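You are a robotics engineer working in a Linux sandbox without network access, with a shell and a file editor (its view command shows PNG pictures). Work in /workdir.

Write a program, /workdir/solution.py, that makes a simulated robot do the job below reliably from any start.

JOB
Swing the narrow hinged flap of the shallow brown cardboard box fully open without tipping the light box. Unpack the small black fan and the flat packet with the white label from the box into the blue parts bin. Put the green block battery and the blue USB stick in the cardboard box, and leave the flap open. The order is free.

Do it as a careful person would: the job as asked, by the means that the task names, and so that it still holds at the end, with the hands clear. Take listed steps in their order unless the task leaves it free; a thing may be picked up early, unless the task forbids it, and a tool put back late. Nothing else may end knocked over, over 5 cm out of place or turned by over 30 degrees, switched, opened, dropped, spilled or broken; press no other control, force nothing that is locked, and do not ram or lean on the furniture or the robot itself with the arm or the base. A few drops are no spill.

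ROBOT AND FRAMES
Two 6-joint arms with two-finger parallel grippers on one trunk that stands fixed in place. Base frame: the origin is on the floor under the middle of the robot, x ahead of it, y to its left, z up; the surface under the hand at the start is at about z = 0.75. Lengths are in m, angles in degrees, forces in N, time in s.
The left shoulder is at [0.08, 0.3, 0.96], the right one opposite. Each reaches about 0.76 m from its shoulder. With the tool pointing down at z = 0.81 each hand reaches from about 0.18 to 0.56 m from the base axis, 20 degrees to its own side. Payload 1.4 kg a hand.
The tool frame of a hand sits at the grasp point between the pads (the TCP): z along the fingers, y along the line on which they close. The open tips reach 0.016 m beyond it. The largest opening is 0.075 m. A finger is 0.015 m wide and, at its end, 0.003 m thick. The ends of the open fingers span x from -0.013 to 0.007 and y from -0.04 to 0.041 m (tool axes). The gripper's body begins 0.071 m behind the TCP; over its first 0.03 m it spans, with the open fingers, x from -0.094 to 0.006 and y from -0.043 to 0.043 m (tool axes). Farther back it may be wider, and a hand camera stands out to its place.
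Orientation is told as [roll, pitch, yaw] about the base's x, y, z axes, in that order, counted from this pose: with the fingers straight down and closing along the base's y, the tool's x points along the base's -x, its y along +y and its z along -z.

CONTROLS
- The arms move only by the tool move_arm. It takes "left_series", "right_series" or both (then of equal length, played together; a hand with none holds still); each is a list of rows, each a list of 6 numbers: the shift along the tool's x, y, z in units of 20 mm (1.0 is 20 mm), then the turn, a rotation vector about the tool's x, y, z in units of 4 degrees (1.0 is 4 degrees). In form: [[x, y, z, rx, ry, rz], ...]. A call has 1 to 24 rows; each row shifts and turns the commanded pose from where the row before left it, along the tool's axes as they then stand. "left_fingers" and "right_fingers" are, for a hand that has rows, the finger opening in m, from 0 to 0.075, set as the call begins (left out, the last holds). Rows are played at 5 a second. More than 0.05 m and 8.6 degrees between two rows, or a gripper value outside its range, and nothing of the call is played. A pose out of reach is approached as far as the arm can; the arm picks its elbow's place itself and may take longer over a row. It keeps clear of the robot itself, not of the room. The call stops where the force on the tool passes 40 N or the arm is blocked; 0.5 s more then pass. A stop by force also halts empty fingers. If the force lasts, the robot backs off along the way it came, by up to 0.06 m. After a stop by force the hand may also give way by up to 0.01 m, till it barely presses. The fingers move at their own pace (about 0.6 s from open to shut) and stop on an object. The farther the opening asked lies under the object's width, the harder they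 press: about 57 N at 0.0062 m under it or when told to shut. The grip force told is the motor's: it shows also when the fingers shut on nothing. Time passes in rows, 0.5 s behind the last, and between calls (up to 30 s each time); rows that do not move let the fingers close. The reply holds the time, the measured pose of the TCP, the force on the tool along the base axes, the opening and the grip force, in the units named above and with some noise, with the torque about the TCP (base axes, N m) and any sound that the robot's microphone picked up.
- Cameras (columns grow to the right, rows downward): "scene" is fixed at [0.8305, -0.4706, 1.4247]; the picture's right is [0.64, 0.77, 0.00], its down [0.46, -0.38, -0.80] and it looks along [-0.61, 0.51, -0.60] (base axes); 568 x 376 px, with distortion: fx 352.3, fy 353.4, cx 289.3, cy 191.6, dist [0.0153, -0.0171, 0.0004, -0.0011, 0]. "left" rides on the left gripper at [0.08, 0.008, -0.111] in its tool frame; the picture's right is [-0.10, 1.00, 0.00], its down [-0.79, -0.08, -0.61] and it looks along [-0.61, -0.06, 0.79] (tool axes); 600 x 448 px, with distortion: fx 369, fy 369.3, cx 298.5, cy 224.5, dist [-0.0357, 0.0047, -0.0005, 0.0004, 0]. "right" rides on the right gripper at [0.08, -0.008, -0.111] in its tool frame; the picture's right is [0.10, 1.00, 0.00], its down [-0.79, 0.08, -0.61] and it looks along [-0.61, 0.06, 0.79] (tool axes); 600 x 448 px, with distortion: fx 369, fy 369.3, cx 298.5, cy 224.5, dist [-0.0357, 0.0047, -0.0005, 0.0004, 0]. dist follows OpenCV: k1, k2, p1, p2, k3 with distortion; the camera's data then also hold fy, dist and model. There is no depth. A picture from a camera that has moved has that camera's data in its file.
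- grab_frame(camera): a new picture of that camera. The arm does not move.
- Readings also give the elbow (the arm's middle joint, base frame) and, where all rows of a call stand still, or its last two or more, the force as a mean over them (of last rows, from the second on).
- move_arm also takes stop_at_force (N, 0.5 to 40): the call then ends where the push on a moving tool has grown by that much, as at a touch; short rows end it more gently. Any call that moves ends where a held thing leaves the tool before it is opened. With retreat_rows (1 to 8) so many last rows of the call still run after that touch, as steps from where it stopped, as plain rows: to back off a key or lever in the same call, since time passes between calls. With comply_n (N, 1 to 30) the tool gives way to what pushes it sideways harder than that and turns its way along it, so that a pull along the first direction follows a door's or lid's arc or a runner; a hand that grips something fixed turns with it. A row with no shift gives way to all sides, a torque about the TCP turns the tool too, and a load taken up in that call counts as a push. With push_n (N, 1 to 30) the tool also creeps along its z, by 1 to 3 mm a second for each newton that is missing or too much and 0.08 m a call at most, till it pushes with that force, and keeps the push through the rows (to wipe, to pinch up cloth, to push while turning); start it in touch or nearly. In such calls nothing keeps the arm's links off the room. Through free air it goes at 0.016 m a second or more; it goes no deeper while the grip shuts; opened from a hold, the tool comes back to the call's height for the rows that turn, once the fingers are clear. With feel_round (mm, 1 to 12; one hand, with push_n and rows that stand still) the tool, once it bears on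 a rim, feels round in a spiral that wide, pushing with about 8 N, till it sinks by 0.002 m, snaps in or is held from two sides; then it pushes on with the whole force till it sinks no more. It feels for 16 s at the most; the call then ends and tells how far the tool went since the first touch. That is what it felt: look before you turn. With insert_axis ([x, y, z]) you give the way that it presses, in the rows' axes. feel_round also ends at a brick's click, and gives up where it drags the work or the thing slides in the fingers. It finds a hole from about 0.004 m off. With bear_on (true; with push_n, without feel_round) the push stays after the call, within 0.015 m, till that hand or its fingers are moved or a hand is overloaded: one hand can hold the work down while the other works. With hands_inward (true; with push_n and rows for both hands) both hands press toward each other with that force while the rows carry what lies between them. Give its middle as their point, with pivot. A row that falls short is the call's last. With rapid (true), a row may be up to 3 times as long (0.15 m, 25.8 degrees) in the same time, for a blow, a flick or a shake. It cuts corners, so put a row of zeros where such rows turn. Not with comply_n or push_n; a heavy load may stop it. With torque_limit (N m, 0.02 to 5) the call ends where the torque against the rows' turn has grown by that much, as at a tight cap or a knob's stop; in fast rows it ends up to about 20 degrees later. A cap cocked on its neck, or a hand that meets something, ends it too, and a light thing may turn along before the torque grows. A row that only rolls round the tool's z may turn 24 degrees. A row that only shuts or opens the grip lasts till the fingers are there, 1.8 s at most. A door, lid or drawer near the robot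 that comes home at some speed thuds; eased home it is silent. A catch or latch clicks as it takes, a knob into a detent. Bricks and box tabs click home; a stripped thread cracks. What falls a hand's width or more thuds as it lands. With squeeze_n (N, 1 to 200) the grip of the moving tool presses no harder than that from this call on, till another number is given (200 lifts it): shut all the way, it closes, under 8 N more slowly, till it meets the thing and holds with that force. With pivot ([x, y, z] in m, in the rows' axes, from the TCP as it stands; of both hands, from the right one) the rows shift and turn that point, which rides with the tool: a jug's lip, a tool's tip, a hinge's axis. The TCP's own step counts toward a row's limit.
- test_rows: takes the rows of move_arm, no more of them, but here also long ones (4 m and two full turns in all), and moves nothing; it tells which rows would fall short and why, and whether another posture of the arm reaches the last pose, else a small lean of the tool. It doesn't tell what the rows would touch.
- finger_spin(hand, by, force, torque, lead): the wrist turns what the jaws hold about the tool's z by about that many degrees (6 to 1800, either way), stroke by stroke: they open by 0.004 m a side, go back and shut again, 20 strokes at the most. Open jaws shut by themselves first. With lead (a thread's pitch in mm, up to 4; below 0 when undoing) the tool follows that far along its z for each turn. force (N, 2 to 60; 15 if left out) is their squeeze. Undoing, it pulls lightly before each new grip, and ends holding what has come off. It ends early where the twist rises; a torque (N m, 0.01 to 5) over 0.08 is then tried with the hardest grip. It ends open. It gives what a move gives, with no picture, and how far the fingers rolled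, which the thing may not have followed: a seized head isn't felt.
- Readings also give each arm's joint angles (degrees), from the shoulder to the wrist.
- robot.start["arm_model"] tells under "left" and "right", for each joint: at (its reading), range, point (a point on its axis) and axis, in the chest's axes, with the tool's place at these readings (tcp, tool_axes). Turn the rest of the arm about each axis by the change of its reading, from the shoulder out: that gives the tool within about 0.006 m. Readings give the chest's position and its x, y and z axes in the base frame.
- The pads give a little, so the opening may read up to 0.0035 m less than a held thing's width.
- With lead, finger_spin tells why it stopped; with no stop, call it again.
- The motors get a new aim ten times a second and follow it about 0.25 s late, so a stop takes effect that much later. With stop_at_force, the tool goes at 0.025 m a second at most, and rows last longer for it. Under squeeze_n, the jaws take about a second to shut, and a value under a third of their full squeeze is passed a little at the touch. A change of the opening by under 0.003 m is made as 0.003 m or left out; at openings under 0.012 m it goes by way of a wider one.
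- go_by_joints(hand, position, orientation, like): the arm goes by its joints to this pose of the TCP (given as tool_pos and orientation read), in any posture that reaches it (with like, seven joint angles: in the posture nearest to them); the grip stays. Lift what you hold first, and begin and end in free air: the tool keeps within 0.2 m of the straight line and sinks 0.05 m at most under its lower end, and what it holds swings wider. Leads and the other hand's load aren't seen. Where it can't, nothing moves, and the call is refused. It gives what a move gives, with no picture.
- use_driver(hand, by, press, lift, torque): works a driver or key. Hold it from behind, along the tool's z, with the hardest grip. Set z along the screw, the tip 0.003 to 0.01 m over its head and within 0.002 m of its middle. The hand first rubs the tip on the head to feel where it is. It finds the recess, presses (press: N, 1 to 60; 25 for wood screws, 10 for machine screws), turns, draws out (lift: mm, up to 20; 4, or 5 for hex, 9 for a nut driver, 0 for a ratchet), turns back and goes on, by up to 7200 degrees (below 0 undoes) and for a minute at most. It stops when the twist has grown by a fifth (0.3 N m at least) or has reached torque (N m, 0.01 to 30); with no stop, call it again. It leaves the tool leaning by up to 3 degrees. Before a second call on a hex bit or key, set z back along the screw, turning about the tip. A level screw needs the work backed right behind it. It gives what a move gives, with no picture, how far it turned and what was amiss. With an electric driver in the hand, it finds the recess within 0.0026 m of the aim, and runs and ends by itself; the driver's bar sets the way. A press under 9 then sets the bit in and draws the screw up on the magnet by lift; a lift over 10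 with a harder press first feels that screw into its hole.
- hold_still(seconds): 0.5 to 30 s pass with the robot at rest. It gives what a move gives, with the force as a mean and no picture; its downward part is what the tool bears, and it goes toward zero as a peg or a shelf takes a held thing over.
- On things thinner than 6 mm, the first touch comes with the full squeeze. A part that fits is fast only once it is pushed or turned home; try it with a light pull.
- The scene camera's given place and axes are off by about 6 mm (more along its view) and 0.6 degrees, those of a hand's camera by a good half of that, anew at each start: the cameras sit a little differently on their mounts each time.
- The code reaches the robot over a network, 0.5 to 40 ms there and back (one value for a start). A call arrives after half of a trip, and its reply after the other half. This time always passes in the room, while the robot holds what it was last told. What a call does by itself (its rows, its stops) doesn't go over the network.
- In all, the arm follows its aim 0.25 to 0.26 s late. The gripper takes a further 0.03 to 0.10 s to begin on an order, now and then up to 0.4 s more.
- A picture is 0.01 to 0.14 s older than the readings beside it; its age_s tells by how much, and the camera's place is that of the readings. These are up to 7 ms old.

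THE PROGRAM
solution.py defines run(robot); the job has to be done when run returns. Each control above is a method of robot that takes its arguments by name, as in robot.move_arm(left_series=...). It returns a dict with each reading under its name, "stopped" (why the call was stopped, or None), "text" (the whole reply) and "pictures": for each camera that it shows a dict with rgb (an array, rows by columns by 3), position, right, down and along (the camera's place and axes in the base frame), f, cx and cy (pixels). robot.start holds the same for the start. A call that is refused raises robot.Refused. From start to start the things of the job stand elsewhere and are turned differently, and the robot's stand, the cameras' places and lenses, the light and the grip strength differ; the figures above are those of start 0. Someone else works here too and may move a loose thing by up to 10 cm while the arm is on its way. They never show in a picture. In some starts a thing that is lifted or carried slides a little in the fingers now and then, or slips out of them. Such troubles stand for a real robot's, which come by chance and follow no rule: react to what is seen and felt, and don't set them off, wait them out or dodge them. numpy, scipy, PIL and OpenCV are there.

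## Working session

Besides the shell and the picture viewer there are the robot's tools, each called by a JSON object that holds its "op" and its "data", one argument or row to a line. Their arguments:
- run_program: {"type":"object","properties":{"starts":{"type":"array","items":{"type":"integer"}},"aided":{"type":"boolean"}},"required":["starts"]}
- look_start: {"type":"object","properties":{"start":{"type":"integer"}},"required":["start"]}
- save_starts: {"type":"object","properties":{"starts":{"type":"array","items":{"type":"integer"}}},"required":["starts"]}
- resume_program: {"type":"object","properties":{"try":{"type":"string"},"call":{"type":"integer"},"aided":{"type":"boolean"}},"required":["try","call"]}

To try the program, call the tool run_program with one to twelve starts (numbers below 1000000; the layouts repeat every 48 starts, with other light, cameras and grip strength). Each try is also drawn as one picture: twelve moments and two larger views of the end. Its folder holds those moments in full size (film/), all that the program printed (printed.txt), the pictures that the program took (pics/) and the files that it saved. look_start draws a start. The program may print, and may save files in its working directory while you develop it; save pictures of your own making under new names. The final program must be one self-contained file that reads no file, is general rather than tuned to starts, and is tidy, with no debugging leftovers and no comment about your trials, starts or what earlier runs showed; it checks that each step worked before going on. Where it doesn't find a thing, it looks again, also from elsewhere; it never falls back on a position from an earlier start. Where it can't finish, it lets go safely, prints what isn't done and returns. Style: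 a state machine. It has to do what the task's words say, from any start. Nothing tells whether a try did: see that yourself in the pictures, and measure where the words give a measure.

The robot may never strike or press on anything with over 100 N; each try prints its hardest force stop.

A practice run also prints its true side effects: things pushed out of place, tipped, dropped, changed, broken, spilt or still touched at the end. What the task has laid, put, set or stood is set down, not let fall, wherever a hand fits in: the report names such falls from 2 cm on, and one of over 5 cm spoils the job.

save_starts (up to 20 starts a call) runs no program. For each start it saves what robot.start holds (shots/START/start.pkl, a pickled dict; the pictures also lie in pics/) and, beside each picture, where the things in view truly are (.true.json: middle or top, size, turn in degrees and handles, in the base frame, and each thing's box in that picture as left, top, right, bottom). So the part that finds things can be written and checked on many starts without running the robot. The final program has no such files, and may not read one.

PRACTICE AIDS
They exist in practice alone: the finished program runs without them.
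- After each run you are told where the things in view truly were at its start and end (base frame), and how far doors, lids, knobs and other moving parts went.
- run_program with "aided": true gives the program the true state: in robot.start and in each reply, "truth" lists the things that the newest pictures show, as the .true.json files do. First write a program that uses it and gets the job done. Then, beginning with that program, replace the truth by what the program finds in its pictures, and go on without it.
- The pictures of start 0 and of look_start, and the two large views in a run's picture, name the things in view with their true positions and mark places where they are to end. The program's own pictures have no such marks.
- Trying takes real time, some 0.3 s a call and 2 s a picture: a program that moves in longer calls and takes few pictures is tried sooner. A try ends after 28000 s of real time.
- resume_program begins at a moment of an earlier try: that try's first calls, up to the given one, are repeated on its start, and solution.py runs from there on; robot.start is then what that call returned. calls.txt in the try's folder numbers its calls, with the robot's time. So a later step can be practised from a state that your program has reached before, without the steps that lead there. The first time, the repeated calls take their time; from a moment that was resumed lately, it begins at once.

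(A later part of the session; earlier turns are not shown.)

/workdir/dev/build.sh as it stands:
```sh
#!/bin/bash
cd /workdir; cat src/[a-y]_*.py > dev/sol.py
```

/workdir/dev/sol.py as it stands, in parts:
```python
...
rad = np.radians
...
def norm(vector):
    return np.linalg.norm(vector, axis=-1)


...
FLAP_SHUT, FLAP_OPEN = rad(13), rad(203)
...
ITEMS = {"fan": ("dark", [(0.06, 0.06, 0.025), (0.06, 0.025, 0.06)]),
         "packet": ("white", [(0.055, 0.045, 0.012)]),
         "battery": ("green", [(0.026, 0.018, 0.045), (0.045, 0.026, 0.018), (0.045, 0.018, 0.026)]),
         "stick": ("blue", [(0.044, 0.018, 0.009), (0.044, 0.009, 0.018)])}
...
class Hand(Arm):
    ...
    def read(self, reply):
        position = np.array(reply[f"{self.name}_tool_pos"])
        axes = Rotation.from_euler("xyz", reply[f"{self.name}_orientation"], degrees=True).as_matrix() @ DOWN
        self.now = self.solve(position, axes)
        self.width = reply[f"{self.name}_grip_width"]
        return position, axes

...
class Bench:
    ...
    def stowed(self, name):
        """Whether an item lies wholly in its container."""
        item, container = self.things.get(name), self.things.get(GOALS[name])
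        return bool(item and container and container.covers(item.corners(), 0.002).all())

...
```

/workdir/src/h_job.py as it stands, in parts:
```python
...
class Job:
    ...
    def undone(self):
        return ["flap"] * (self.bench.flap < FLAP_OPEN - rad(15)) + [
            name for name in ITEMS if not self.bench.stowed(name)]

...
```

```bash
cd /workdir && cat src/d_finding.py src/e_hands.py src/f_bench.py
```

```text
# ---------------------------------------------------------------- finding things

BOX_SIZE = (0.21, 0.155, 0.03)          # x runs along the hinge, y from the hinge to the opposite wall
BIN_SIZE = (0.235, 0.148, 0.125)
FLOOR = 0.004                           # thickness of either one's bottom
HINGE = np.array([0.0, -0.079, 0.014])  # in the box's frame
FLAP_SHUT, FLAP_OPEN = rad(13), rad(203)
FLAP_ENDS = np.array([[-0.095, 0.032], [0.105, 0.052]])     # place along the hinge, and width there
BENCH = np.array([[0.1, -0.65], [0.75, 0.6]])               # where things are searched for

# What each item looks like: its colour, and its body's size in each way that it can rest.
ITEMS = {"fan": ("dark", [(0.06, 0.06, 0.025), (0.06, 0.025, 0.06)]),
         "packet": ("white", [(0.055, 0.045, 0.012)]),
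         "battery": ("green", [(0.026, 0.018, 0.045), (0.045, 0.026, 0.018), (0.045, 0.018, 0.026)]),
         "stick": ("blue", [(0.044, 0.018, 0.009), (0.044, 0.009, 0.018)])}


def ramp(value, middle, width):
    return np.clip(0.5 + (value - middle) / width, 0, 1)


def colour_map(view, colour):
    """How surely each pixel has this colour, judged against the bench's own."""
    if not view.maps:
        red, green, blue = cv2.split(view.log - view.bench)
        light, bluish, greenish = (red + green + blue) / 3, blue - red, green - (red + blue) / 2
        view.maps = {
            "blue": ramp(bluish, 0.74, 0.16),
            "green": ramp(greenish, 0.11, 0.08) * ramp(bluish, 0.75, -0.1) * ramp(light, -1.7, 0.2),
            "dark": ramp(light, -0.8, -0.3) * ramp(bluish, 0.85, -0.2) * ramp(bluish, 0.0, 0.2),
            "white": ramp(light, -0.2, 0.2) * ramp(bluish, 0.24, 0.16) * ramp(bluish, 0.8, -0.1),
            "wood": (ramp(bluish, 0.17, -0.1) * ramp(bluish, -0.55, 0.1) * ramp(np.abs(greenish), 0.09, -0.04)
                     * ramp(light, -1.2, 0.2))}
    return view.maps[colour]


def blobs(view, colour, length):
    """The colour's patches, filled in, less those too long for a thing of this length."""
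    if (colour, length) not in view.maps:
        scale = view.lens[0, 0] / (view.position[2] - TABLE)
        found = colour_map(view, colour) * view.usable
        found = cv2.morphologyEx(found, cv2.MORPH_CLOSE, disc(max(1, round(0.0015 * scale))))
        if colour == "dark":                        # dark things run into shadows and cables
            gaps, _ = ndimage.label(found < 0.5)
            found[(np.bincount(gaps.ravel()) < (0.035 * scale) ** 2)[gaps] & (gaps > 0)] = 1
        else:
            solid = np.zeros(view.shape, np.uint8)
            for outline in cv2.findContours(np.uint8(found > 0.4), cv2.RETR_EXTERNAL, cv2.CHAIN_APPROX_SIMPLE)[0]:
                spread = cv2.minAreaRect(view.ground(outline[:, 0], TABLE + 0.03)[:, :2].astype(np.float32))[1]
                if length > 0.1 or max(spread) < length + 0.045:
                    cv2.fillConvexPoly(solid, cv2.convexHull(outline), 1)
            found = np.maximum(found * cv2.dilate(solid, disc(1)), cv2.erode(solid, disc(1)))
        view.maps[colour, length] = found
    return view.maps[colour, length]


def visible(view, grid, height, screens):
    """Where the view shows this level plane, given upright blocks that stand in the way."""
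    seen = grid.warp(view, view.usable.astype(np.uint8), height)
    seen[(grid.points(height) - view.position) @ view.axes[:, 2] < 0.02] = 0
    for block in screens:
        corners = block.corners()
        if corners[:, 2].max() > height:
            rise = np.clip(corners[:, 2:], height, view.position[2] - 0.02) - view.position[2]
            shadow = grid.pixel(view.position + (corners - view.position) * (height - view.position[2]) / rise)
            cv2.fillConvexPoly(seen, cv2.convexHull(np.round(shadow).astype(np.int32)), 0)
    return seen > 0


def merged(views, maps, known):
    """One map from those of several views, the near ones counting most; zero where nothing is seen."""
    weights = np.array([(view.position[2] - TABLE) ** -2 for view in views], np.float32)[:, None, None]
    return (weights * np.multiply(maps, known)).sum(0) / np.maximum((weights * known).sum(0), weights.min())


def footprint(views, grid, colour, length, heights, screens):
    """1 where both the foot and the top of an upright thing would fall on its colour; -1 on bare ground."""
    maps, known = [], []
    for view in views:
        thing = blobs(view, colour, length)
        bare = colour_map(view, "wood") + (colour != "blue") * colour_map(view, "blue")
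        seen = np.array([visible(view, grid, height, screens) for height in heights])
        thing, bare = (seen * [grid.warp(view, image, height) for height in heights]
                       for image in (thing, np.minimum(bare, 1 - thing)))
        maps.append(thing.min(0) - bare.max(0))
        known.append(seen.all(0) | (maps[-1] < -0.5))
    return merged(views, maps, known)


def best_match(grid, layers, reach, yaws):
    """The score, place and yaw at which patterns fit their maps best.

    A layer is a function that gives the map on a grid, and one that gives the pattern at level points.
    """
    half = np.ceil(reach / grid.step) * grid.step
    points = Grid([-half, -half], [half - 1e-9, half - 1e-9], grid.step).points(0.0)
    maps = [evidence(grid).astype(np.float32) for evidence, _ in layers]
    best = -np.inf, None, None
    for yaw in yaws:
        kernels = np.array([pattern(points @ spin(yaw), grid.step) for _, pattern in layers], np.float32)
        scores = sum(cv2.filter2D(image, -1, kernel, borderType=cv2.BORDER_CONSTANT)
                     for image, kernel in zip(maps, kernels / np.abs(kernels).sum()))
        _, score, _, pixel = cv2.minMaxLoc(scores)
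        if score > best[0]:
            best = score, grid.world(pixel, TABLE)[:2], yaw
    return best


def search(layers, reach, steps, turns, near, within):
    """Match coarsely over the bench, or about a place, and then finely."""
    area = BENCH if near is None else near[:2] + np.array([[-1], [1]]) * (reach + within)
    spacing = min(rad(12), 3 * steps[0] / reach)
    _, place, yaw = best_match(Grid(*area, steps[0]), layers, reach, np.arange(*turns, spacing))
    grid = Grid(place - reach - 3 * steps[0], place + reach + 3 * steps[0], steps[1])
    return best_match(grid, layers, reach, yaw + np.linspace(-1.2, 1.2, 13) * spacing)


def patch(points, size, step):
    """One inside a rectangle about the origin, zero outside it."""
    return ramp(np.abs(points[..., :2]), np.array(size[:2]) / 2, -step).prod(-1)


def find_upright(views, colour, size, foot, screens, near=None, within=0.12):
    """The best place for an upright cuboid of this colour, and a score of up to 1."""
    ring, reach = 0.005 + 0.04 * size[0], norm(np.array(size[:2])) / 2 + 0.015
    heights = [foot + size[2]] if colour == "white" else [foot, foot + size[2]]     # only the label is white

    def pattern(points, step):
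        body = patch(points, size, step)
        around = patch(points, np.add(size, 2 * ring), step) - body
        return body / body.sum() - around / around.sum()

    layer = lambda grid: footprint(views, grid, colour, max(size), heights, screens), pattern
    steps = (0.005, 0.001) if size[0] > 0.1 else (0.002, 0.0005)
    score, place, yaw = search([layer], reach, steps, (0, np.pi), near, within)
    return Block.upright(place, yaw, size, foot), score


def relief(views, grid, height):
    """From -1 to 1: how much brighter than its surroundings each spot of cardboard or wood is."""
    maps, known = [], []
    for view in views:
        wood = (grid.warp(view, colour_map(view, "wood"), height) > 0.5) & visible(view, grid, height, [])
        light = grid.warp(view, view.log.mean(2), height)
        around, weight = (cv2.GaussianBlur(image, (0, 0), 0.005 / grid.step)
                          for image in (light * wood, wood.astype(np.float32)))
        maps.append(np.tanh((light - around / np.maximum(weight, 0.01)) / 0.06))
        known.append(wood)
    return merged(views, maps, known)


def edge(points, start, end, step):
    """A pattern that is bright to the right of a line, and dark to its left."""
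    run = np.subtract(end, start)
    along = (points[..., :2] - np.add(start, end) / 2) @ run / norm(run)
    across = (points[..., :2] - start) @ [run[1], -run[0]] / norm(run)
    width = 0.0015 + step / 2
    return (np.abs(along) < norm(run) / 2) * across / width * np.exp(-(across / width) ** 2 / 2)


def flap_edge(angle):
    """The ends of the flap's free edge in the box's frame."""
    return HINGE + np.c_[FLAP_ENDS[:, 0], np.outer(FLAP_ENDS[:, 1], [np.cos(angle), np.sin(angle)])]


def edge_layer(views, height, corners):
    return (lambda grid: relief(views, grid, height),
            lambda points, step: sum(edge(points, start, end, step) for start, end in zip(corners, corners[1:])))


def find_box(views, near=None, within=0.12, yaw=None):
    """The box, by the bright rim around its shaded inside, and a score of up to 1.

    The shut flap's edge tells its sides apart; given a rough yaw, the flap is left out.
    """
    rim = [(0.1005, -0.03), (0.1005, 0.0745), (-0.1005, 0.0745), (-0.1005, -0.06)]
    layers = [edge_layer(views, TABLE + BOX_SIZE[2], rim)]
    if yaw is None:
        ends = flap_edge(FLAP_SHUT)
        layers.append(edge_layer(views, TABLE + BOX_SIZE[2] / 2 + ends[:, 2].mean(), ends[:, :2]))
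    turns = (0, 2 * np.pi) if yaw is None else (yaw - rad(40), yaw + rad(40))
    score, place, yaw = search(layers, 0.135, (0.002, 0.001), turns, near, within)
    return Block.upright(place, yaw, BOX_SIZE), score


# ---------------------------------------------------------------- the hands

ROBOT = [Block(np.array([0.05, 0.0, 0.825]), np.eye(3), np.array([0.22, 0.86, 0.05])),      # the shoulder beam
         Block(np.array([0.06, 0.3, 0.92]), np.eye(3), np.array([0.1, 0.1, 0.16])),
         Block(np.array([0.06, -0.3, 0.92]), np.eye(3), np.array([0.1, 0.1, 0.16]))]
LAG = rad(np.array([0.18, 0.55, 0.35, 0.18, 0.22, 0.22]))       # friction holds a moving joint this far back


def gripper_spheres(opening):
    """Points on the gripper in the tool frame, each with a radius."""
    rise, across, outer, side = combinations(np.linspace(0, 1, 8), [0, 0.33, 0.67, 1], [0, 1], [-1, 1]).T
    fingers = np.c_[0.006 - across * (0.012 + 0.088 * rise), side * (opening / 2 + outer * (0.003 + 0.022 * rise)),
                    TIP - 0.07 * rise, 0 * rise][(outer == 1) | (across % 1 == 0)]
    plate = combinations([-0.084, -0.044, -0.004], [-0.036, 0, 0.036], [-0.078], [0.012])
    camera = combinations([0.075, 0.095], [-0.018, 0, 0.018], [-0.11, -0.13], [0.006])
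    body = [[-0.044, 0, -0.11, 0.032], [-0.044, 0, -0.14, 0.032], [-0.08, 0, -0.105, 0.022],
            [0.01, 0, -0.12, 0.012], [0.04, 0, -0.12, 0.012]]
    return np.vstack([fingers, plate, camera, body])


def surface_points(block):
    return block.world(combinations(*[np.linspace(-0.5, 0.5, 4)] * 2, [-0.5, 0.5]) * block.size)


class Hand(Arm):
    """One arm with its gripper. All angles are as the motors read them."""

    def __init__(self, robot, name):
        super().__init__(name, robot.start["arm_model"][name], np.array(robot.start["chest position"]))
        self.robot = robot
        self.way = np.zeros(6)          # the sense in which each joint moved last
        self.held = None                # the held item's block, in the tool frame
        position, axes = self.read(robot.start)
        view = View(robot.start["pictures"][name], name)
        self.mount = self.told_mount = axes.T @ (view.position - position), axes.T @ view.axes

    def read(self, reply):
        position = np.array(reply[f"{self.name}_tool_pos"])
        axes = Rotation.from_euler("xyz", reply[f"{self.name}_orientation"], degrees=True).as_matrix() @ DOWN
        self.now = self.solve(position, axes)
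        self.width = reply[f"{self.name}_grip_width"]
        return position, axes

    def picture(self):
        view = View(self.robot.grab_frame(camera=self.name)["pictures"][self.name], self.name, opening=self.width)
        axes = view.axes @ self.told_mount[1].T
        view.angles = self.solve(view.position - axes @ self.told_mount[0], axes)
        view.position, view.axes = self.camera(view.angles)
        view.hide_gripper(*self.pose(view.angles), self.held)
        return view

    def play(self, path, **options):
        """Send one call through these angles, leading each joint by its lag; tells why it ended early, if so."""
        commands = [self.now + LAG * self.way]
        for before, angles in zip([self.now, *path], path):
            self.way = np.where(np.abs(angles - before) > rad(0.04), np.sign(angles - before), self.way)
            commands.append(angles + LAG * self.way)
        positions, axes, _ = self.chain(np.array(commands))
        back = axes[:-1].transpose(0, 2, 1)
        rows = np.c_[apply(back, np.diff(positions, axis=0)) / 0.02, rotvec(back @ axes[1:]) / rad(4)]
        reply = self.robot.move_arm(**{f"{self.name}_series": rows.tolist()}, **options)
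        self.read(reply)
        return reply["stopped"] or next((key for key in reply if "out of reach" in key), None)

    def follow(self, path, step=0.04, **options):
        """Move along angles, easing in and out, with rows of at most this length (one, or one a waypoint)."""
        path = np.vstack([self.now, path])
        at = np.linspace(0, len(path) - 1, 6 * len(path) - 5)
        path = np.array([np.interp(at, np.arange(len(path)), joint) for joint in path.T]).T
        positions, axes, _ = self.chain(path)
        step = np.repeat(step, 6) if np.ndim(step) else step
        turned = norm(rotvec(axes[:-1].transpose(0, 2, 1) @ axes[1:]))
        effort = np.r_[0, np.cumsum(np.maximum(norm(np.diff(positions, axis=0)) / step,
                                               turned / np.minimum(rad(6.5), 8 * step)) + 1e-9)]
        calls = int(effort[-1] // 17) + 1
        share = np.linspace(0, 1, int(1.3 * effort[-1] / calls) + 2)[1:]
        share -= 0.3 * np.sin(2 * np.pi * share) / (2 * np.pi)
        for call in range(calls):
            marks = effort[-1] * (call + np.r_[share, 1]) / calls
            stopped = self.play(np.array([np.interp(marks, effort, joint) for joint in path.T]).T, **options)
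            if stopped:
                return stopped
        return None

    def miss(self, angles):
        return norm(self.pose(angles)[0] - self.pose(self.now)[0])

    def settle(self, angles, within=0.0012):
        """Make up for what friction has left of the way to these angles."""
        for _ in range(4):
            if not within < self.miss(angles) < 0.02 or self.play([angles, angles]):
                break

    def fingers(self, opening, **options):
        self.play([self.now] * 2, **{f"{self.name}_fingers": float(opening)}, **options)

    def spheres(self, angles, opening, held=None):
        """Middles and radii of spheres that stand for the arm, for each row of angles."""
        position, axes, joints = self.chain(angles + self.zero)
        tool = gripper_spheres(opening)
        if held is not None:
            tool = np.vstack([tool, np.pad(surface_points(held), [(0, 0), (0, 1)])])
        elbow, pitch, wrist = joints[:, 1], joints[:, 2], joints[:, 3]
        link = (wrist - pitch) / self.lengths[3]
        motor = wrist + 0.04 * np.cross(np.cross(UP, wrist - self.base) / norm((wrist - self.base)[:, None, :2]), -link)
        arm = np.stack([motor, wrist, (wrist + pitch) / 2, *np.linspace(pitch, elbow, 6)], 1)
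        middles = np.concatenate([position[:, None] + tool[:, :3] @ axes.transpose(0, 2, 1), arm], 1)
        return middles + self.shift, np.r_[tool[:, 3], [0.04] * arm.shape[1]]

    def gaps(self, angles, blocks, opening, held=None, floor=-np.inf):
        """For each row of angles, the least distance from the blocks, the robot's body and a level floor."""
        middles, radii = self.spheres(angles, opening, held)
        gap = middles[..., 2] - floor
        for block in blocks + ROBOT:
            if (block.distance(middles[:, ::8]) < 0.16).any():
                gap = np.minimum(gap, block.distance(middles))
        if any((block.distance(middles[:, ::8]) < 0.06).any() for block in ROBOT):
            as_read = self.spheres(angles - self.zero, opening)[0] - self.shift       # the robot guards by these
            own = np.min([block.distance(as_read[:, :100]) for block in ROBOT], 0)
            gap[:, :100] = np.minimum(gap[:, :100], own - 0.003)
        return np.minimum((gap - radii).min(-1), 0.06)

    def blocks(self):
        """This arm as an obstacle to the other."""
        position, axes, joints = self.chain(self.now + self.zero)
        blocks = [Block(position + axes @ [0, 0, -0.09], axes, np.array([0.21, 0.13, 0.22]))]
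        for start, end in zip(joints, joints[1:]):
            along, across = (end - start) / norm(end - start), spin(self.now[0])[:, 1]
            blocks.append(Block((start + end) / 2, np.c_[along, across, np.cross(along, across)],
                                np.array([norm(end - start) + 0.08, 0.09, 0.12])))
        return blocks

    def leaning(self, positions, axes):
        """Angles for these poses, each leaned away from the shoulder as little as its reach needs."""
        across = np.cross(positions - self.base, UP)
        leans = turn((across / norm(across)[..., None])[..., None, :] * rad(np.arange(0, 41, 4))[:, None])
        options = self.angles(positions[..., None, :], leans @ axes[..., None, :, :])
        first = (self.slack(options) > rad(3)).argmax(-1)
        return np.take_along_axis(options, first[..., None, None], -2)[..., 0, :]


# ---------------------------------------------------------------- what stands on the bench

GOALS = {"fan": "bin", "packet": "bin", "battery": "box", "stick": "box"}
WALLS = {"box": (0.007, 0.0075), "bin": (0.011, 0.007)}         # thickness at the ends and at the sides
SURE = {"box": 0.3, "bin": 0.35, "fan": 0.5, "packet": 0.5, "battery": 0.5, "stick": 0.45}      # least scores


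def padded(name, block):
    """An item with what sticks out of its coloured body: the plug, at either end, or the terminals."""
    extra = {"stick": 0.014, "battery": 0.003}.get(name, 0.0)
    return block.grown(extra * (block.size == block.size.max()))


class Bench:
    """Where the things are, as last seen."""

    def __init__(self):
        self.things = {}
        self.flap = FLAP_SHUT
        self.backdrop = []
        self.grid = Grid(*BENCH, 0.003)
        self.bare = np.zeros(self.grid.size[::-1], np.float32)      # 1 bare wood, -1 cluttered, 0 not seen

    def mark_backdrop(self):
        """Keep-out space behind the flap, which the upright computer and its leads take."""
        computer = self.things["box"].part([-0.0675, -0.271, 0.154], [0.405, 0.104, 0.34], spin(rad(17)))
        self.backdrop = [computer, computer.part([0.22, 0, -0.065], [0.04, 0.1, 0.21])]

    def walls(self, name):
        block, (end, side) = self.things[name], WALLS[name]
        length, width, height = block.size
        return ([block.part([sign * (length - end) / 2, 0, 0], [end, width, height]) for sign in (-1, 1)]
                + [block.part([0, sign * (width - side) / 2, 0], [length, side, height]) for sign in (-1, 1)])

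    def flap_block(self):
        axes, width = turn([self.flap, 0, 0]), FLAP_ENDS[:, 1].max()
        return self.things["box"].part(HINGE + axes[:, 1] * width / 2, [BOX_SIZE[0], width, 0.003], axes)

    def obstacles(self, *but):
        blocks = list(self.backdrop)
        for name, block in self.things.items():
            if name not in but:
                blocks += self.walls(name) if name in WALLS else [padded(name, block)]
        if "box" in self.things and not {"box", "flap"} & set(but):
            blocks.append(self.flap_block())
        return blocks

    def container(self, point):
        """The name of the container that stands under a point, or None."""
        return next((name for name in WALLS if name in self.things and self.things[name].covers(point)), None)

    def floor(self, point):
        return TABLE + FLOOR * bool(self.container(point))

    def stowed(self, name):
        """Whether an item lies wholly in its container."""
        item, container = self.things.get(name), self.things.get(GOALS[name])
        return bool(item and container and container.covers(item.corners(), 0.002).all())

    def screens(self, name):
        """What may hide a thing in a picture."""
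        blocks = self.obstacles(name, *[other for other in ITEMS if name in WALLS])
        return blocks + ROBOT

    def search(self, name, views, last):
        """The best fit of a thing in the views, near its last place or anywhere, and its score."""
        if name == "box":
            return find_box(views, last and last.centre, yaw=last and last.yaw)
        screens, near = self.screens(name), last and last.centre
        if name == "bin":
            return find_upright(views, "blue", BIN_SIZE, TABLE, screens, near)
        colour, sizes = ITEMS[name]
        foot = self.floor(near) if last else TABLE
        fits = [find_upright(views, colour, size, foot, screens, near) for size in sizes]
        block, score = max(fits, key=lambda fit: fit[1] + 0.1 * (fit is fits[0]))
        if self.floor(block.centre) != foot:
            return find_upright(views, colour, block.size, self.floor(block.centre), screens, block.centre, 0.005)
        return block, score

    def locate(self, name, views, anywhere=False, doubt=0.0):
        """Update a thing's place from the views, and tell whether it was seen."""
        last = self.things.get(name)
        block, score = self.search(name, views, last)
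        if score < SURE[name] - doubt and last and anywhere:
            block, score = self.search(name, views, None)
        if score >= SURE[name] - doubt:
            self.things[name] = block
        return score >= SURE[name] - doubt

    def note_clutter(self, view):
        seen = visible(view, self.grid, TABLE, [block.grown(0.006) for block in self.obstacles() + ROBOT])
        seen &= norm(self.grid.points(TABLE) - view.position) < 1.5 * (view.position[2] - TABLE)
        self.bare[seen] = 2 * self.grid.warp(view, colour_map(view, "wood"), TABLE)[seen] - 1

    def room(self, points, unseen_counts):
        """Level distance of points from clutter."""
        free = ndimage.median_filter(self.bare, 3) > (0.2 if unseen_counts else -0.2)
        return lookup(ndimage.distance_transform_edt(free) * self.grid.step, self.grid.pixel(points))
```

```bash
cd /workdir && cat src/g_planning.py dev/debug.py dev/x_flap.py dev/mk.sh
```

```text
# ---------------------------------------------------------------- planning

OVER_CLUTTER = TABLE + 0.06     # the hands travel above this
RISES = np.array([0.0, 0.012, 0.025, 0.04, 0.06, 0.085, 0.11])      # steps from a hold up to its hover pose
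DEEP_RISES = np.array([0.0, 0.012, 0.025, 0.04, 0.07, 0.11, 0.15])
LOW = 3                         # the step at which the hand takes its last look


def crowding(gap):
    """The cost of coming this near to something."""
    return np.where(gap > 0.002, 0.5 * (np.maximum(0.015 - gap, 0) / 0.004) ** 2, np.inf)


def strain(hand, paths):
    """The cost of joints near their ends, for each path."""
    slack = hand.slack(paths).min(-1)
    return np.where(slack > rad(1.5), (np.maximum(rad(5) - slack, 0) / rad(3)) ** 2, np.inf)


def cheapest(costs, rest, bound=np.inf, batch=40):
    """The index and sum of the least cost, where the dearly computed rest is only added as long as it can matter."""
    order, best = np.argsort(costs), (None, bound)
    for start in range(0, min(len(order), 30 * batch), batch):
        chosen = order[start:start + batch]
        chosen = chosen[costs[chosen] < best[1] - 0.1]
        if not len(chosen):
            break
        totals = costs[chosen] + rest(chosen)
        if totals.min() < best[1]:
            best = chosen[totals.argmin()], totals.min()
    return best


def path_gaps(hand, paths, *others, **more):
    return hand.gaps(paths.reshape(-1, 6), *others, **more).reshape(paths.shape[:-1])


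def plan_route(hand, goal, blocks, random):
    """Angles along a free way to the goal, and the gap at each."""
    def trace(bends, count):
        share = np.linspace(0, 1, count)[:, None]
        waves = np.sin(np.pi * share * np.arange(1, bends.shape[-2] + 1))
        return hand.now + share * (goal - hand.now) + waves @ bends

    def gaps(paths):
        return path_gaps(hand, paths, blocks, hand.width, hand.held, OVER_CLUTTER)

    def acceptable(path):
        gap = gaps(path)
        return gap.min() >= min(0.02, gap[0] - 0.003, gap[-1] - 0.003) and hand.slack(path[1:]).min() > 0

    bends, spread = np.zeros((3, 6)), np.outer([1, 0.5, 0.3], rad([10, 14, 14, 14, 8, 14]))
    if not acceptable(trace(bends, 40)):
        for _ in range(14):
            tries = bends + spread * random.normal(size=(48, 3, 6)) * (np.arange(48) > 0)[:, None, None]
            paths = trace(tries, 18)
            trouble = (np.maximum(0.04 - gaps(paths), 0) / 0.01) ** 2 + 300 * np.maximum(rad(2) - hand.slack(paths), 0)
            costs = (norm(np.diff(paths, axis=1)) * (1 + trouble[:, 1:] + trouble[:, :-1])).sum(1) + trouble.max(1)
            elite = tries[np.argsort(costs)[:7]]
            bends, spread = elite.mean(0), 0.45 * spread + 0.55 * elite.std(0)
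    path = trace(bends, 40)
    gap = gaps(path)
    if gap.min() < min(0.005, gap[0] - 0.005, gap[-1] - 0.005) or hand.slack(path[3:]).min() < -rad(1):
        raise Trouble(f"no free way for the {hand.name} hand")
    return path[1:], gap[1:]


def plan_view(hand, target, distance, blocks, random, unlike=()):
    """Angles from which the camera sees a point well, above the fingers; if asked, far from earlier ones."""
    count = 600
    heading = np.arctan2(*(target - hand.base)[1::-1])
    lean = np.c_[random.normal(0, rad(16), (count, 2)), np.zeros(count)]
    axes = turn(lean) @ spin(heading + random.uniform(-2.1, 2.1, count)) @ DOWN
    sight = axes @ (hand.mount[1] @ [0, -0.29, 0.96])
    eyes = target - sight * distance * random.uniform(0.9, 1.15, (count, 1))
    angles = hand.angles(eyes - axes @ hand.mount[0], axes)
    costs = strain(hand, angles[:, None]) + 0.3 * norm(np.nan_to_num(angles - hand.now))
    costs += (np.arccos(-sight[:, 2]) / rad(28 if len(unlike) else 16)) ** 2
    for earlier in unlike:
        costs += 2 * np.exp(-norm(np.nan_to_num(angles - earlier) / rad([20, 30, 40, 30, 22, 60])) ** 2 / 2)

    def rest(chosen):
        ray = np.linspace(eyes[chosen], target, 14, axis=1)[:, :-2]
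        hidden = np.any([(block.distance(ray) < 0.012).any(1) for block in blocks + ROBOT], 0)
        return 6 * hidden + crowding(hand.gaps(angles[chosen], blocks, hand.width, hand.held, OVER_CLUTTER) - 0.025)

    index, _ = cheapest(costs, rest)
    return None if index is None else angles[index]


@dataclass
class Hold:
    """A pose at which a hand takes or leaves an item, with the way up from it."""
    hand: Hand
    path: np.ndarray
    opening: float
    item: Block             # the item where it rests
    held: Block             # the item in the tool frame
    cost: float


def ways_up(hand, positions, axes, deep):
    """Paths from these poses up to hover poses: straight up, and outside the bin then back along the fingers."""
    rises = (DEEP_RISES if deep else RISES)[:, None]
    back = 0 if deep else np.maximum(rises - 0.025, 0)
    paths = hand.leaning(positions[:, None] + (rises - back) * UP - back * axes[:, None, :, 2], axes[:, None])
    paths[:, 0] = hand.angles(positions, axes)
    return paths


def plan_grasps(hand, bench, name, others):
    """For each side and lean of the fingers, the best hold on an item; cheapest first."""
    item, blocks = bench.things[name], bench.obstacles(name) + others
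    bulk, holds = padded(name, item), []
    for quarter, pitch in itertools.product(range(4), rad([0, -10, 10, -20, 20, -30, 30])):
        length, width = item.size[[quarter % 2, 1 - quarter % 2]]
        if bulk.size[1 - quarter % 2] > 0.062:
            continue
        level = spin(item.yaw + quarter * np.pi / 2)
        side, shift = combinations(rad([0, -4, 4, -8, 8, -13, 13]), [0, -0.2, 0.2]).T
        axes = level @ turn(np.outer(side, [1, 0, 0])) @ turn([0, pitch, 0]) @ DOWN
        for spare, cost in ((0.026, 0.0), (0.013, 1.5)):
            opening = min(OPEN, width + spare)
            lowest = item.foot + 0.0015 + opening / 2 * np.abs(np.sin(side)) + 0.006 * abs(np.sin(pitch))
            depth = np.minimum(item.foot + item.size[2] - lowest, 0.02)
            middle = item.centre + np.outer(shift * length, level[:, 0]) + np.outer(item.size[2] - depth, UP) / 2
            positions = middle + axes[..., 2] * (depth / 2 / -axes[:, 2, 2] - TIP)[:, None] + 0.001 * axes[..., 0]
            paths = ways_up(hand, positions, axes, bench.container(item.centre) == "bin")
            costs = cost + strain(hand, paths) + (pitch / rad(16)) ** 2 + (side / rad(7)) ** 2 + 30 * shift ** 2
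            costs += np.where(depth > 0.004, 0.02 / np.maximum(depth, 0.004), np.inf) + 0.5 * (width > length)
            tips = positions[:, None] + combinations([0], [-opening / 2, opening / 2], [TIP]) @ axes.transpose(0, 2, 1)
            costs += 3 * ramp(bench.room(tips, False).min(1), 0.009, -0.008) * (item.foot < TABLE + FLOOR / 2)
            index, total = cheapest(costs, lambda chosen: crowding(
                path_gaps(hand, paths[chosen], blocks, opening).min(1)), batch=7)
            if index is not None:
                offset = axes[index].T @ (item.centre - positions[index])
                held = Block(offset * [1, 0, 1], (level @ turn([0, pitch, 0]) @ DOWN).T @ item.axes, bulk.size)
                holds.append(Hold(hand, paths[index], opening, item, held, total))
            if total < cost + 4 or opening == OPEN and width + 0.013 > OPEN - 0.004:
                break
    return sorted(holds, key=lambda hold: hold.cost)


def spots(bench, name, goal, receiver):
    """Places and turns for an item in a container, or on free bench within the receiver's reach; and their costs."""
    others = [padded(other, block) for other, block in bench.things.items() if other != name]
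    if goal:
        container = bench.things[goal]
        places = container.world(combinations(np.linspace(-0.075, 0.075, 11), [-0.03, -0.015, 0, 0.015, 0.03], [0]))
        yaws = container.yaw + rad(np.arange(0, 360, 15 if goal == "bin" else 30))
        costs = (container.local(places)[:, 1] / 0.05) ** 2
        if goal == "bin" and not any(bench.stowed(other) for other in GOALS if other != name and GOALS[other] == goal):
            costs += 3 * ramp(np.abs(container.local(places)[:, 0]), 0.035, -0.04)      # leave room for the next
        others = [block for block in others if block.size[0] < 0.1]
    else:
        places = Grid([0.22, -0.3], [0.58, 0.3], 0.02).points(TABLE).reshape(-1, 3)
        room = np.min([bench.room(places, True)] + [block.distance(places) for block in others], 0)
        costs = np.where(room > 0.045, (np.maximum(0.085 - room, 0) / 0.02) ** 2, np.inf)
        costs += (np.maximum(norm((places - receiver.base)[:, :2]) - 0.45, 0) / 0.035) ** 2
        costs += (np.maximum(0.15 - bench.things["bin"].distance(places), 0) / 0.04) ** 2
        best = np.argsort(costs)[:50]
        places, costs, yaws = places[best], costs[best], rad(np.arange(0, 360, 30))
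    for block in others:
        costs = costs + (np.maximum(0.05 - block.distance(places * [1, 1, 0] + TABLE * UP), 0) / 0.02) ** 2
    place, yaw = combinations(np.arange(len(places)), yaws).T
    return places[place.astype(int), :2], yaw, costs[place.astype(int)]


def plan_release(hand, bench, name, body, held, goal, other, bound=np.inf):
    """The best hold at which to set down an item held like this, in a container or for the other hand."""
    blocks = bench.obstacles(name) + other.blocks()
    places, yaws, costs = spots(bench, name, goal, other)
    tilts = rad([0, 4] if held.size[2] > held.size[1] else [0, 5, 10])
    places, yaws = np.tile(places, (len(tilts), 1)), np.tile(yaws, len(tilts))
    tilt, costs = np.repeat(tilts, len(costs)), np.tile(costs, len(tilts))
    across = np.cross(np.c_[places - hand.base[:2], 0 * tilt], UP)
    rests = turn(across * (tilt / norm(across))[:, None]) @ spin(yaws)
    axes = rests @ held.axes.T
    floor = TABLE + FLOOR * bool(goal)
    middles = np.c_[places, floor + np.abs(rests[:, 2]) @ held.size / 2]
    positions = middles - axes @ held.centre
    opening = min(OPEN, np.abs(held.axes[1]) @ held.size + 0.011)
    tips = positions[:, None] + combinations([-0.006, 0.006], [-opening / 2, opening / 2], [TIP]) @ axes.transpose(0, 2, 1)
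    positions[:, 2] += np.maximum(floor + 0.001 - tips[..., 2].min(1), 0)
    angles = hand.angles(positions, axes)
    costs = costs + (tilt / rad(6)) ** 2 + strain(hand, angles[:, None])
    if hand.held:                   # of like places, keep to the one that the hand is over
        costs += 0.5 * np.minimum(norm(np.nan_to_num(angles - hand.now)[:, [0, 5]] * [12, 3]), 1)

    def rest(chosen):
        paths = ways_up(hand, positions[chosen], axes[chosen], goal == "bin")
        total = strain(hand, paths)
        good = np.isfinite(total)
        if good.any():
            total[good] += crowding(path_gaps(hand, paths[good], blocks, opening, held).min(1))
        return total

    inside = np.ones(len(costs), bool)
    if goal:
        corners = middles[:, None] + (CUBE * held.size) @ rests.transpose(0, 2, 1)
        inside = bench.things[goal].covers(corners, -0.013).all(1)
        if goal == "bin":           # the fingers' broad ends have to fit in as well
            broad = combinations([-0.094, 0.006], [-opening / 2 - 0.025, opening / 2 + 0.025], [-0.054])
            inside &= bench.things[goal].covers(positions[:, None] + broad @ axes.transpose(0, 2, 1), -0.008).all(1)
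    index, total = cheapest(np.where(inside, costs, np.inf), rest, bound)
    if index is None:
        return None
    path = ways_up(hand, positions[[index]], axes[[index]], goal == "bin")[0]
    return Hold(hand, path, opening, Block.upright(places[index], yaws[index], body, floor), held, total)


def plan_transfer(hand, bench, name, goal, other):
    """The cheapest pair of holds that takes an item to a container, or into the other hand's reach."""
    best, bound = None, np.inf
    for grasp in plan_grasps(hand, bench, name, other.blocks())[:10]:
        if grasp.cost < bound - 0.3:
            release = plan_release(hand, bench, name, grasp.item.size, grasp.held, goal, other, bound - grasp.cost)
            if release:
                best, bound = grasp, grasp.cost + release.cost
    return best, bound


def flap_stroke(along, lean):
    """Places of the shut fingers' tips in the box's frame, and their lean toward its middle, that swing the flap."""
    width = np.interp(along, *FLAP_ENDS.T)
    radius = width - 0.011
    dip = [(width + 0.045, 0.085), (width + 0.025, 0.04), (width + 0.012, 0.005), (width + 0.008, -0.013),
           (radius, -0.013), (radius, 0.0)]
    swing = np.linspace(rad(20), FLAP_OPEN, 12)
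    arc = np.c_[np.cos(swing), np.sin(swing)] * radius + np.outer(ramp(swing, rad(160), rad(60)), [0, 0.003])
    away = arc[-1] + [[0, 0.02], [0.01, 0.06], [0.03, 0.11]]
    section = np.vstack([dip, arc, away])
    leans = np.r_[[lean] * len(dip), np.interp(swing, rad([100, 190]), [lean, rad(15)]), [rad(15)] * len(away)]
    return HINGE + np.c_[np.full(len(section), along), section], leans


def plan_flap(hand, bench, others):
    """Angles that slip the fingertips under the flap's edge and swing it over; and their cost."""
    box, blocks = bench.things["box"], bench.obstacles("flap") + others
    options = combinations(np.arange(-0.08, 0.071, 0.01), rad([45, 38]), rad([0, -12, 12, -24, 24]), [0, np.pi])
    paths = []
    for along, lean, pitch, half_turn in options:
        tips, leans = flap_stroke(along, lean)
        axes = box.axes @ turn(np.outer(-leans, [1, 0, 0])) @ turn([0, pitch, 0]) @ spin(half_turn) @ DOWN
        positions = box.world(tips) - TIP * axes[..., 2]
        path = hand.angles(positions, axes)
        path[[0, -2, -1]] = hand.leaning(positions[[0, -2, -1]], axes[[0, -2, -1]])
        paths.append(path)
    paths, (along, lean, pitch, _) = np.array(paths), options.T
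    costs = strain(hand, paths) + ((along - 0.05) / 0.08) ** 2 + (pitch / rad(16)) ** 2 + 2 * (lean < rad(40))
    index, total = cheapest(costs, lambda chosen: crowding(
        path_gaps(hand, paths[chosen][:, np.r_[:6, 9:21:3, 17]], blocks, 0.0).min(1)), batch=12)
    return (None if index is None else paths[index]), total




# ================================================================ development only
import pickle as _pk, time as _tm, os as _os
_log=open('log.txt','w',buffering=1);_views=[];_J=[None];_truth={}
_N=dict(fan='spare case fan',packet='screw packet',battery='block battery',stick='usb stick',box='open mailer box',bin='blue parts bin')
_clock=[0.0,0]
def _p(*a): print('%5.0f #%d'%tuple(_clock),*a,file=_log)
def _f(v,n=0): return '['+' '.join(('%.'+str(n)+'f')%x for x in np.ravel(v))+']'
class _Robot:
    def __init__(s,r): s.r=r;s.start=r.start;s.Refused=r.Refused;s.note(r.start)
    def note(s,o):
        _clock[0]=o.get('clock',_clock[0]);s.last=o
        for t in o.get('truth') or []:
            if 'centre' in t: _truth[t['name']]=t
    def __getattr__(s,k):
        def f(**kw):
            _clock[1]+=1;o=getattr(s.r,k)(**kw);s.note(o)
            if k=='move_arm':
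                odd={x:o[x] for x in o if 'sound' in x or 'reach' in x or 'heard' in x}
                if o['stopped'] or odd: _p('   !!',o['stopped'],odd)
            return o
        return f
_play=Hand.play
def _play2(s,path,**o):
    r=_play(s,path,**o);p,R=s.pose(s.now);d=p-s.pose(path[-1])[0];l=s.robot.last
    _p('    play',s.name[0],len(path),_f(p*1000),'miss',_f(d*1000,1),'w%.1f'%(s.width*1000),'F',_f(l[s.name+'_contact_force']),{k:round(v,3) for k,v in o.items()} or '');return r
Hand.play=_play2
_toned=Job.toned
def _toned2(s,v):
    _toned(s,v);v.n=len(_views);_views.append(v);_p('    view',v.n,v.camera);return v
Job.toned=_toned2
_search=Bench.search
def _search2(s,name,views,last):
    b,sc=_search(s,name,views,last);t=_truth.get(_N[name]);e=''
    if t: e='err '+_f((b.centre-t['centre'])*1000)
    _p('  see',name,[v.n for v in views][:3],'%.2f'%sc,_f(b.centre*1000),'yaw %.0f'%np.degrees(b.yaw),_f(b.size*1000),e,'moved '+_f((b.centre-last.centre)[:2]*1000) if last else '');return b,sc
Bench.search=_search2
def _wrap(name):
    f=getattr(Job,name)
    def g(s,*a,**k):
        _J[0]=s;_p(name.upper(),s.task,*[x for x in a if isinstance(x,str)]);t=_tm.process_time()
        try: r=f(s,*a,**k)
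        except Trouble as e: _p('TROUBLE',e);raise
        if name=='plan':
            g_=s.grasp;p,R=g_.hand.pose(g_.path[0]);_p('  plan',g_.hand.name,'->',s.goal,'cost %.1f lean %.0f roll %.0f open %.0f'%(g_.cost,np.degrees(np.arccos(-R[2,2])),np.degrees(g_.path[0][5]),g_.opening*1000),'cpu %.1f'%(_tm.process_time()-t))
        if name=='carry': _p('  release cost %.1f'%s.release.cost,_f(s.release.item.centre*1000))
        if name=='calibrate':
            for h in(s.left,s.right): _p('  cal',h.name,_f(np.degrees(h.zero),1),_f(h.shift*1000,1),'mount',_f((h.mount[0]-h.told_mount[0])*1000,1))
            _p('  box',_f(s.bench.things['box'].centre*1000),'%.1f'%np.degrees(s.bench.things['box'].yaw),'cpu %.1f'%(_tm.process_time()-t))
        return r
    setattr(Job,name,g)
for _n in 'survey calibrate open_flap plan approach pick carry place recover inspect leave find'.split(): _wrap(_n)
def _save():
    j=_J[0];keep='camera angles opening lens shape position axes told bench n'.split()
    _pk.dump(dict(views=[dict({k:getattr(v,k) for k in keep},png=cv2.imencode('.png',v.rgb)[1],usable=np.packbits(v.usable)) for v in _views],
        things={k:vars(b) for k,b in j.bench.things.items()},bare=j.bench.bare,hands={h.name:(h.zero,h.shift,h.mount) for h in(j.left,j.right)},scene=j.scene_pose),open('dbg.pkl','wb'))
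def run(robot):
    try: Job(_Robot(robot)).run()
    finally: _save()
_move=Job.move
def _move2(s,hand,path,step=0.04,**o):
    if s.task=='flap' and len(path)==13:
        for k in range(0,13,2):
            _move(s,hand,path[k:k+2],step,**o);s.overview();t=_truth.get('mailer flap',{});b=_truth.get('open mailer box',{})
            p,R=hand.pose(hand.now);tip=s.bench.things['box'].local(p+TIP*R[:,2])-HINGE
            _p('FLAP',k,'tip',_f(tip*1000),'now',t.get('now'),b.get('centre'),b.get('tilt'))
    else: _move(s,hand,path,step,**o)
Job.move=_move2
#!/bin/bash
cd /workdir; dev/build.sh
if [ "$1" = final ]; then cp dev/sol.py solution.py; else cat dev/sol.py dev/debug.py $1 > solution.py; fi
python -m py_compile solution.py && wc -l solution.py
```

```bash
cd /workdir && python - <<'E'
import re
p='src/h_job.py';s=open(p).read()
s=s.replace('''        return ["flap"] * (self.bench.flap < FLAP_OPEN - rad(15)) + [
            name for name in ITEMS if not self.bench.stowed(name)]''','''        flap = ["flap"] if self.bench.flap < FLAP_OPEN - rad(15) else []
        return flap + [name for name in ITEMS if not self.bench.stowed(name)]''')
open(p,'w').write(s)
p='src/g_planning.py';s=open(p).read()
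s=s.replace("[0, -0.29, 0.96]","[0, -0.28, 0.96]").replace("np.arccos(-sight[:, 2])","np.arctan2(norm(sight[:, :2]), -sight[:, 2])")
open(p,'w').write(s)
E
dev/mk.sh dev/x_flap.py
```

```text
1613 solution.py
```

{"op": "run_program", "data": {
  "starts": [1],
  "aided": true
}}

```text
start 1: the simulator could not run this start; take another
```

```bash
cd /workdir && ls -t runs | head -5; d=$(ls -td runs/*/ | head -1); ls -la $d; tail -30 $d/log.txt; free -m; df -h /workdir | tail -1
```

```text
011_start1
010_start1
009_start0
008_start0
006_start1
total 476
drwxr-xr-x  4 agent agent   4096 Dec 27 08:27 .
drwxr-xr-x 11 agent agent   4096 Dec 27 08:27 ..
drwxr-xr-x  2 agent agent 122880 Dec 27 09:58 .link
-rw-r--r--  1 agent agent 232887 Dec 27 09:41 log.txt
drwxr-xr-x  2 agent agent  28672 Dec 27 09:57 pics
-rw-r--r--  1 agent agent      0 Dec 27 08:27 printed.txt
-rw-r--r--  1 agent agent  82182 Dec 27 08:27 solution.py
 2880 #2032     play r 2 [319 78 780] miss [-0.1 -2.4 -3.0] w74.9 F [-0 -0 -0] 
 2881 #2033     play r 2 [320 83 783] miss [0.7 2.2 0.3] w74.9 F [-0 -2 -2] 
 2882 #2034     play r 2 [319 78 781] miss [-0.2 -2.8 -1.9] w74.9 F [4 4 -2] 
 2883 #2035     play r 2 [319 82 786] miss [-0.3 1.4 3.2] w74.9 F [-1 -5 1] 
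 2884 #2036     play r 3 [320 80 773] miss [0.2 -0.4 1.8] w74.9 F [1 -1 2] {'stop_at_force': 15}
 2885 #2037     play r 2 [319 81 770] miss [-0.6 0.9 -0.7] w74.9 F [-1 -0 0] 
 2886 #2038     play r 2 [320 80 771] miss [0.5 -0.8 0.3] w74.9 F [1 0 -1] 
 2888 #2039     play r 2 [320 80 772] miss [-0.1 0.8 0.7] w59.5 F [1 1 1] {'right_fingers': 0.0, 'squeeze_n': 30}
 2890 #2040     play r 11 [320 79 873] miss [0.3 -1.4 -7.5] w59.5 F [-0 0 -2] 
 2890 #2040 CARRY fan
 2892 #2041     play r 2 [322 82 887] miss [0.6 2.5 4.8] w59.5 F [3 4 -1] 
 2892 #2042     view 352 scene
 2892 #2042   see box [352] 0.65 [463 -171 765] yaw 3 [210 155 30] err [-2 4 0] moved [1 1]
 2892 #2042   see bin [352] 0.56 [350 272 812] yaw 164 [235 148 125] err [-4 13 0] moved [1 8]
 2892 #2042   see battery [352] 0.73 [390 24 772] yaw 56 [26 18 45] err [-4 6 -2] moved [-1 1]
 2892 #2042   see stick [352] 0.59 [446 5 754] yaw 85 [44 18 9] err [-4 -1 0] moved [-1 -1]
 2892 #2042   see packet [352] 0.82 [465 -150 760] yaw 0 [55 45 12] err [-0 5 0] moved [2 -0]
 2892 #2043     view 353 right
 2892 #2043   release cost 1.3 [320 80 762]
 2892 #2043 PLACE fan
 2929 #2044     play r 2 [319 77 882] miss [-1.7 -2.3 -0.1] w59.5 F [-1 -3 1] 
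 2931 #2045     play r 2 [321 79 881] miss [-0.4 -0.0 -1.1] w59.5 F [-2 -3 -1] 
 2934 #2046     play r 9 [322 82 814] miss [1.0 2.3 2.0] w59.5 F [-1 0 0] 
 2936 #2047     play r 2 [321 80 813] miss [0.3 0.7 0.6] w59.5 F [1 2 -2] 
 2940 #2048     play r 5 [320 78 784] miss [-0.7 -0.9 0.1] w59.5 F [-0 0 1] {'stop_at_force': 15}
 2942 #2049     play r 3 [321 79 772] miss [-0.2 0.1 -0.5] w59.5 F [-0 0 2] {'stop_at_force': 15}
 2944 #2050     play r 2 [320 78 770] miss [-0.9 -1.5 -1.5] w71.5 F [-2 -4 0] {'right_fingers': 0.071}
 2949 #2051     play r 11 [323 79 880] miss [1.6 0.1 -2.1] w71.5 F [1 2 -1] 
 2951 #2052     play r 2 [322 79 880] miss [-0.4 -0.1 0.5] w74.9 F [1 0 -2] {'right_fingers': 0.075}
 2951 #2053     view 354 right
               total        used        free      shared  buff/cache   available
Mem:            3984         251        3822          13          69        3733
Swap:              0           0           0
/dev/vda        252G  2.1G   80G   3% /
```

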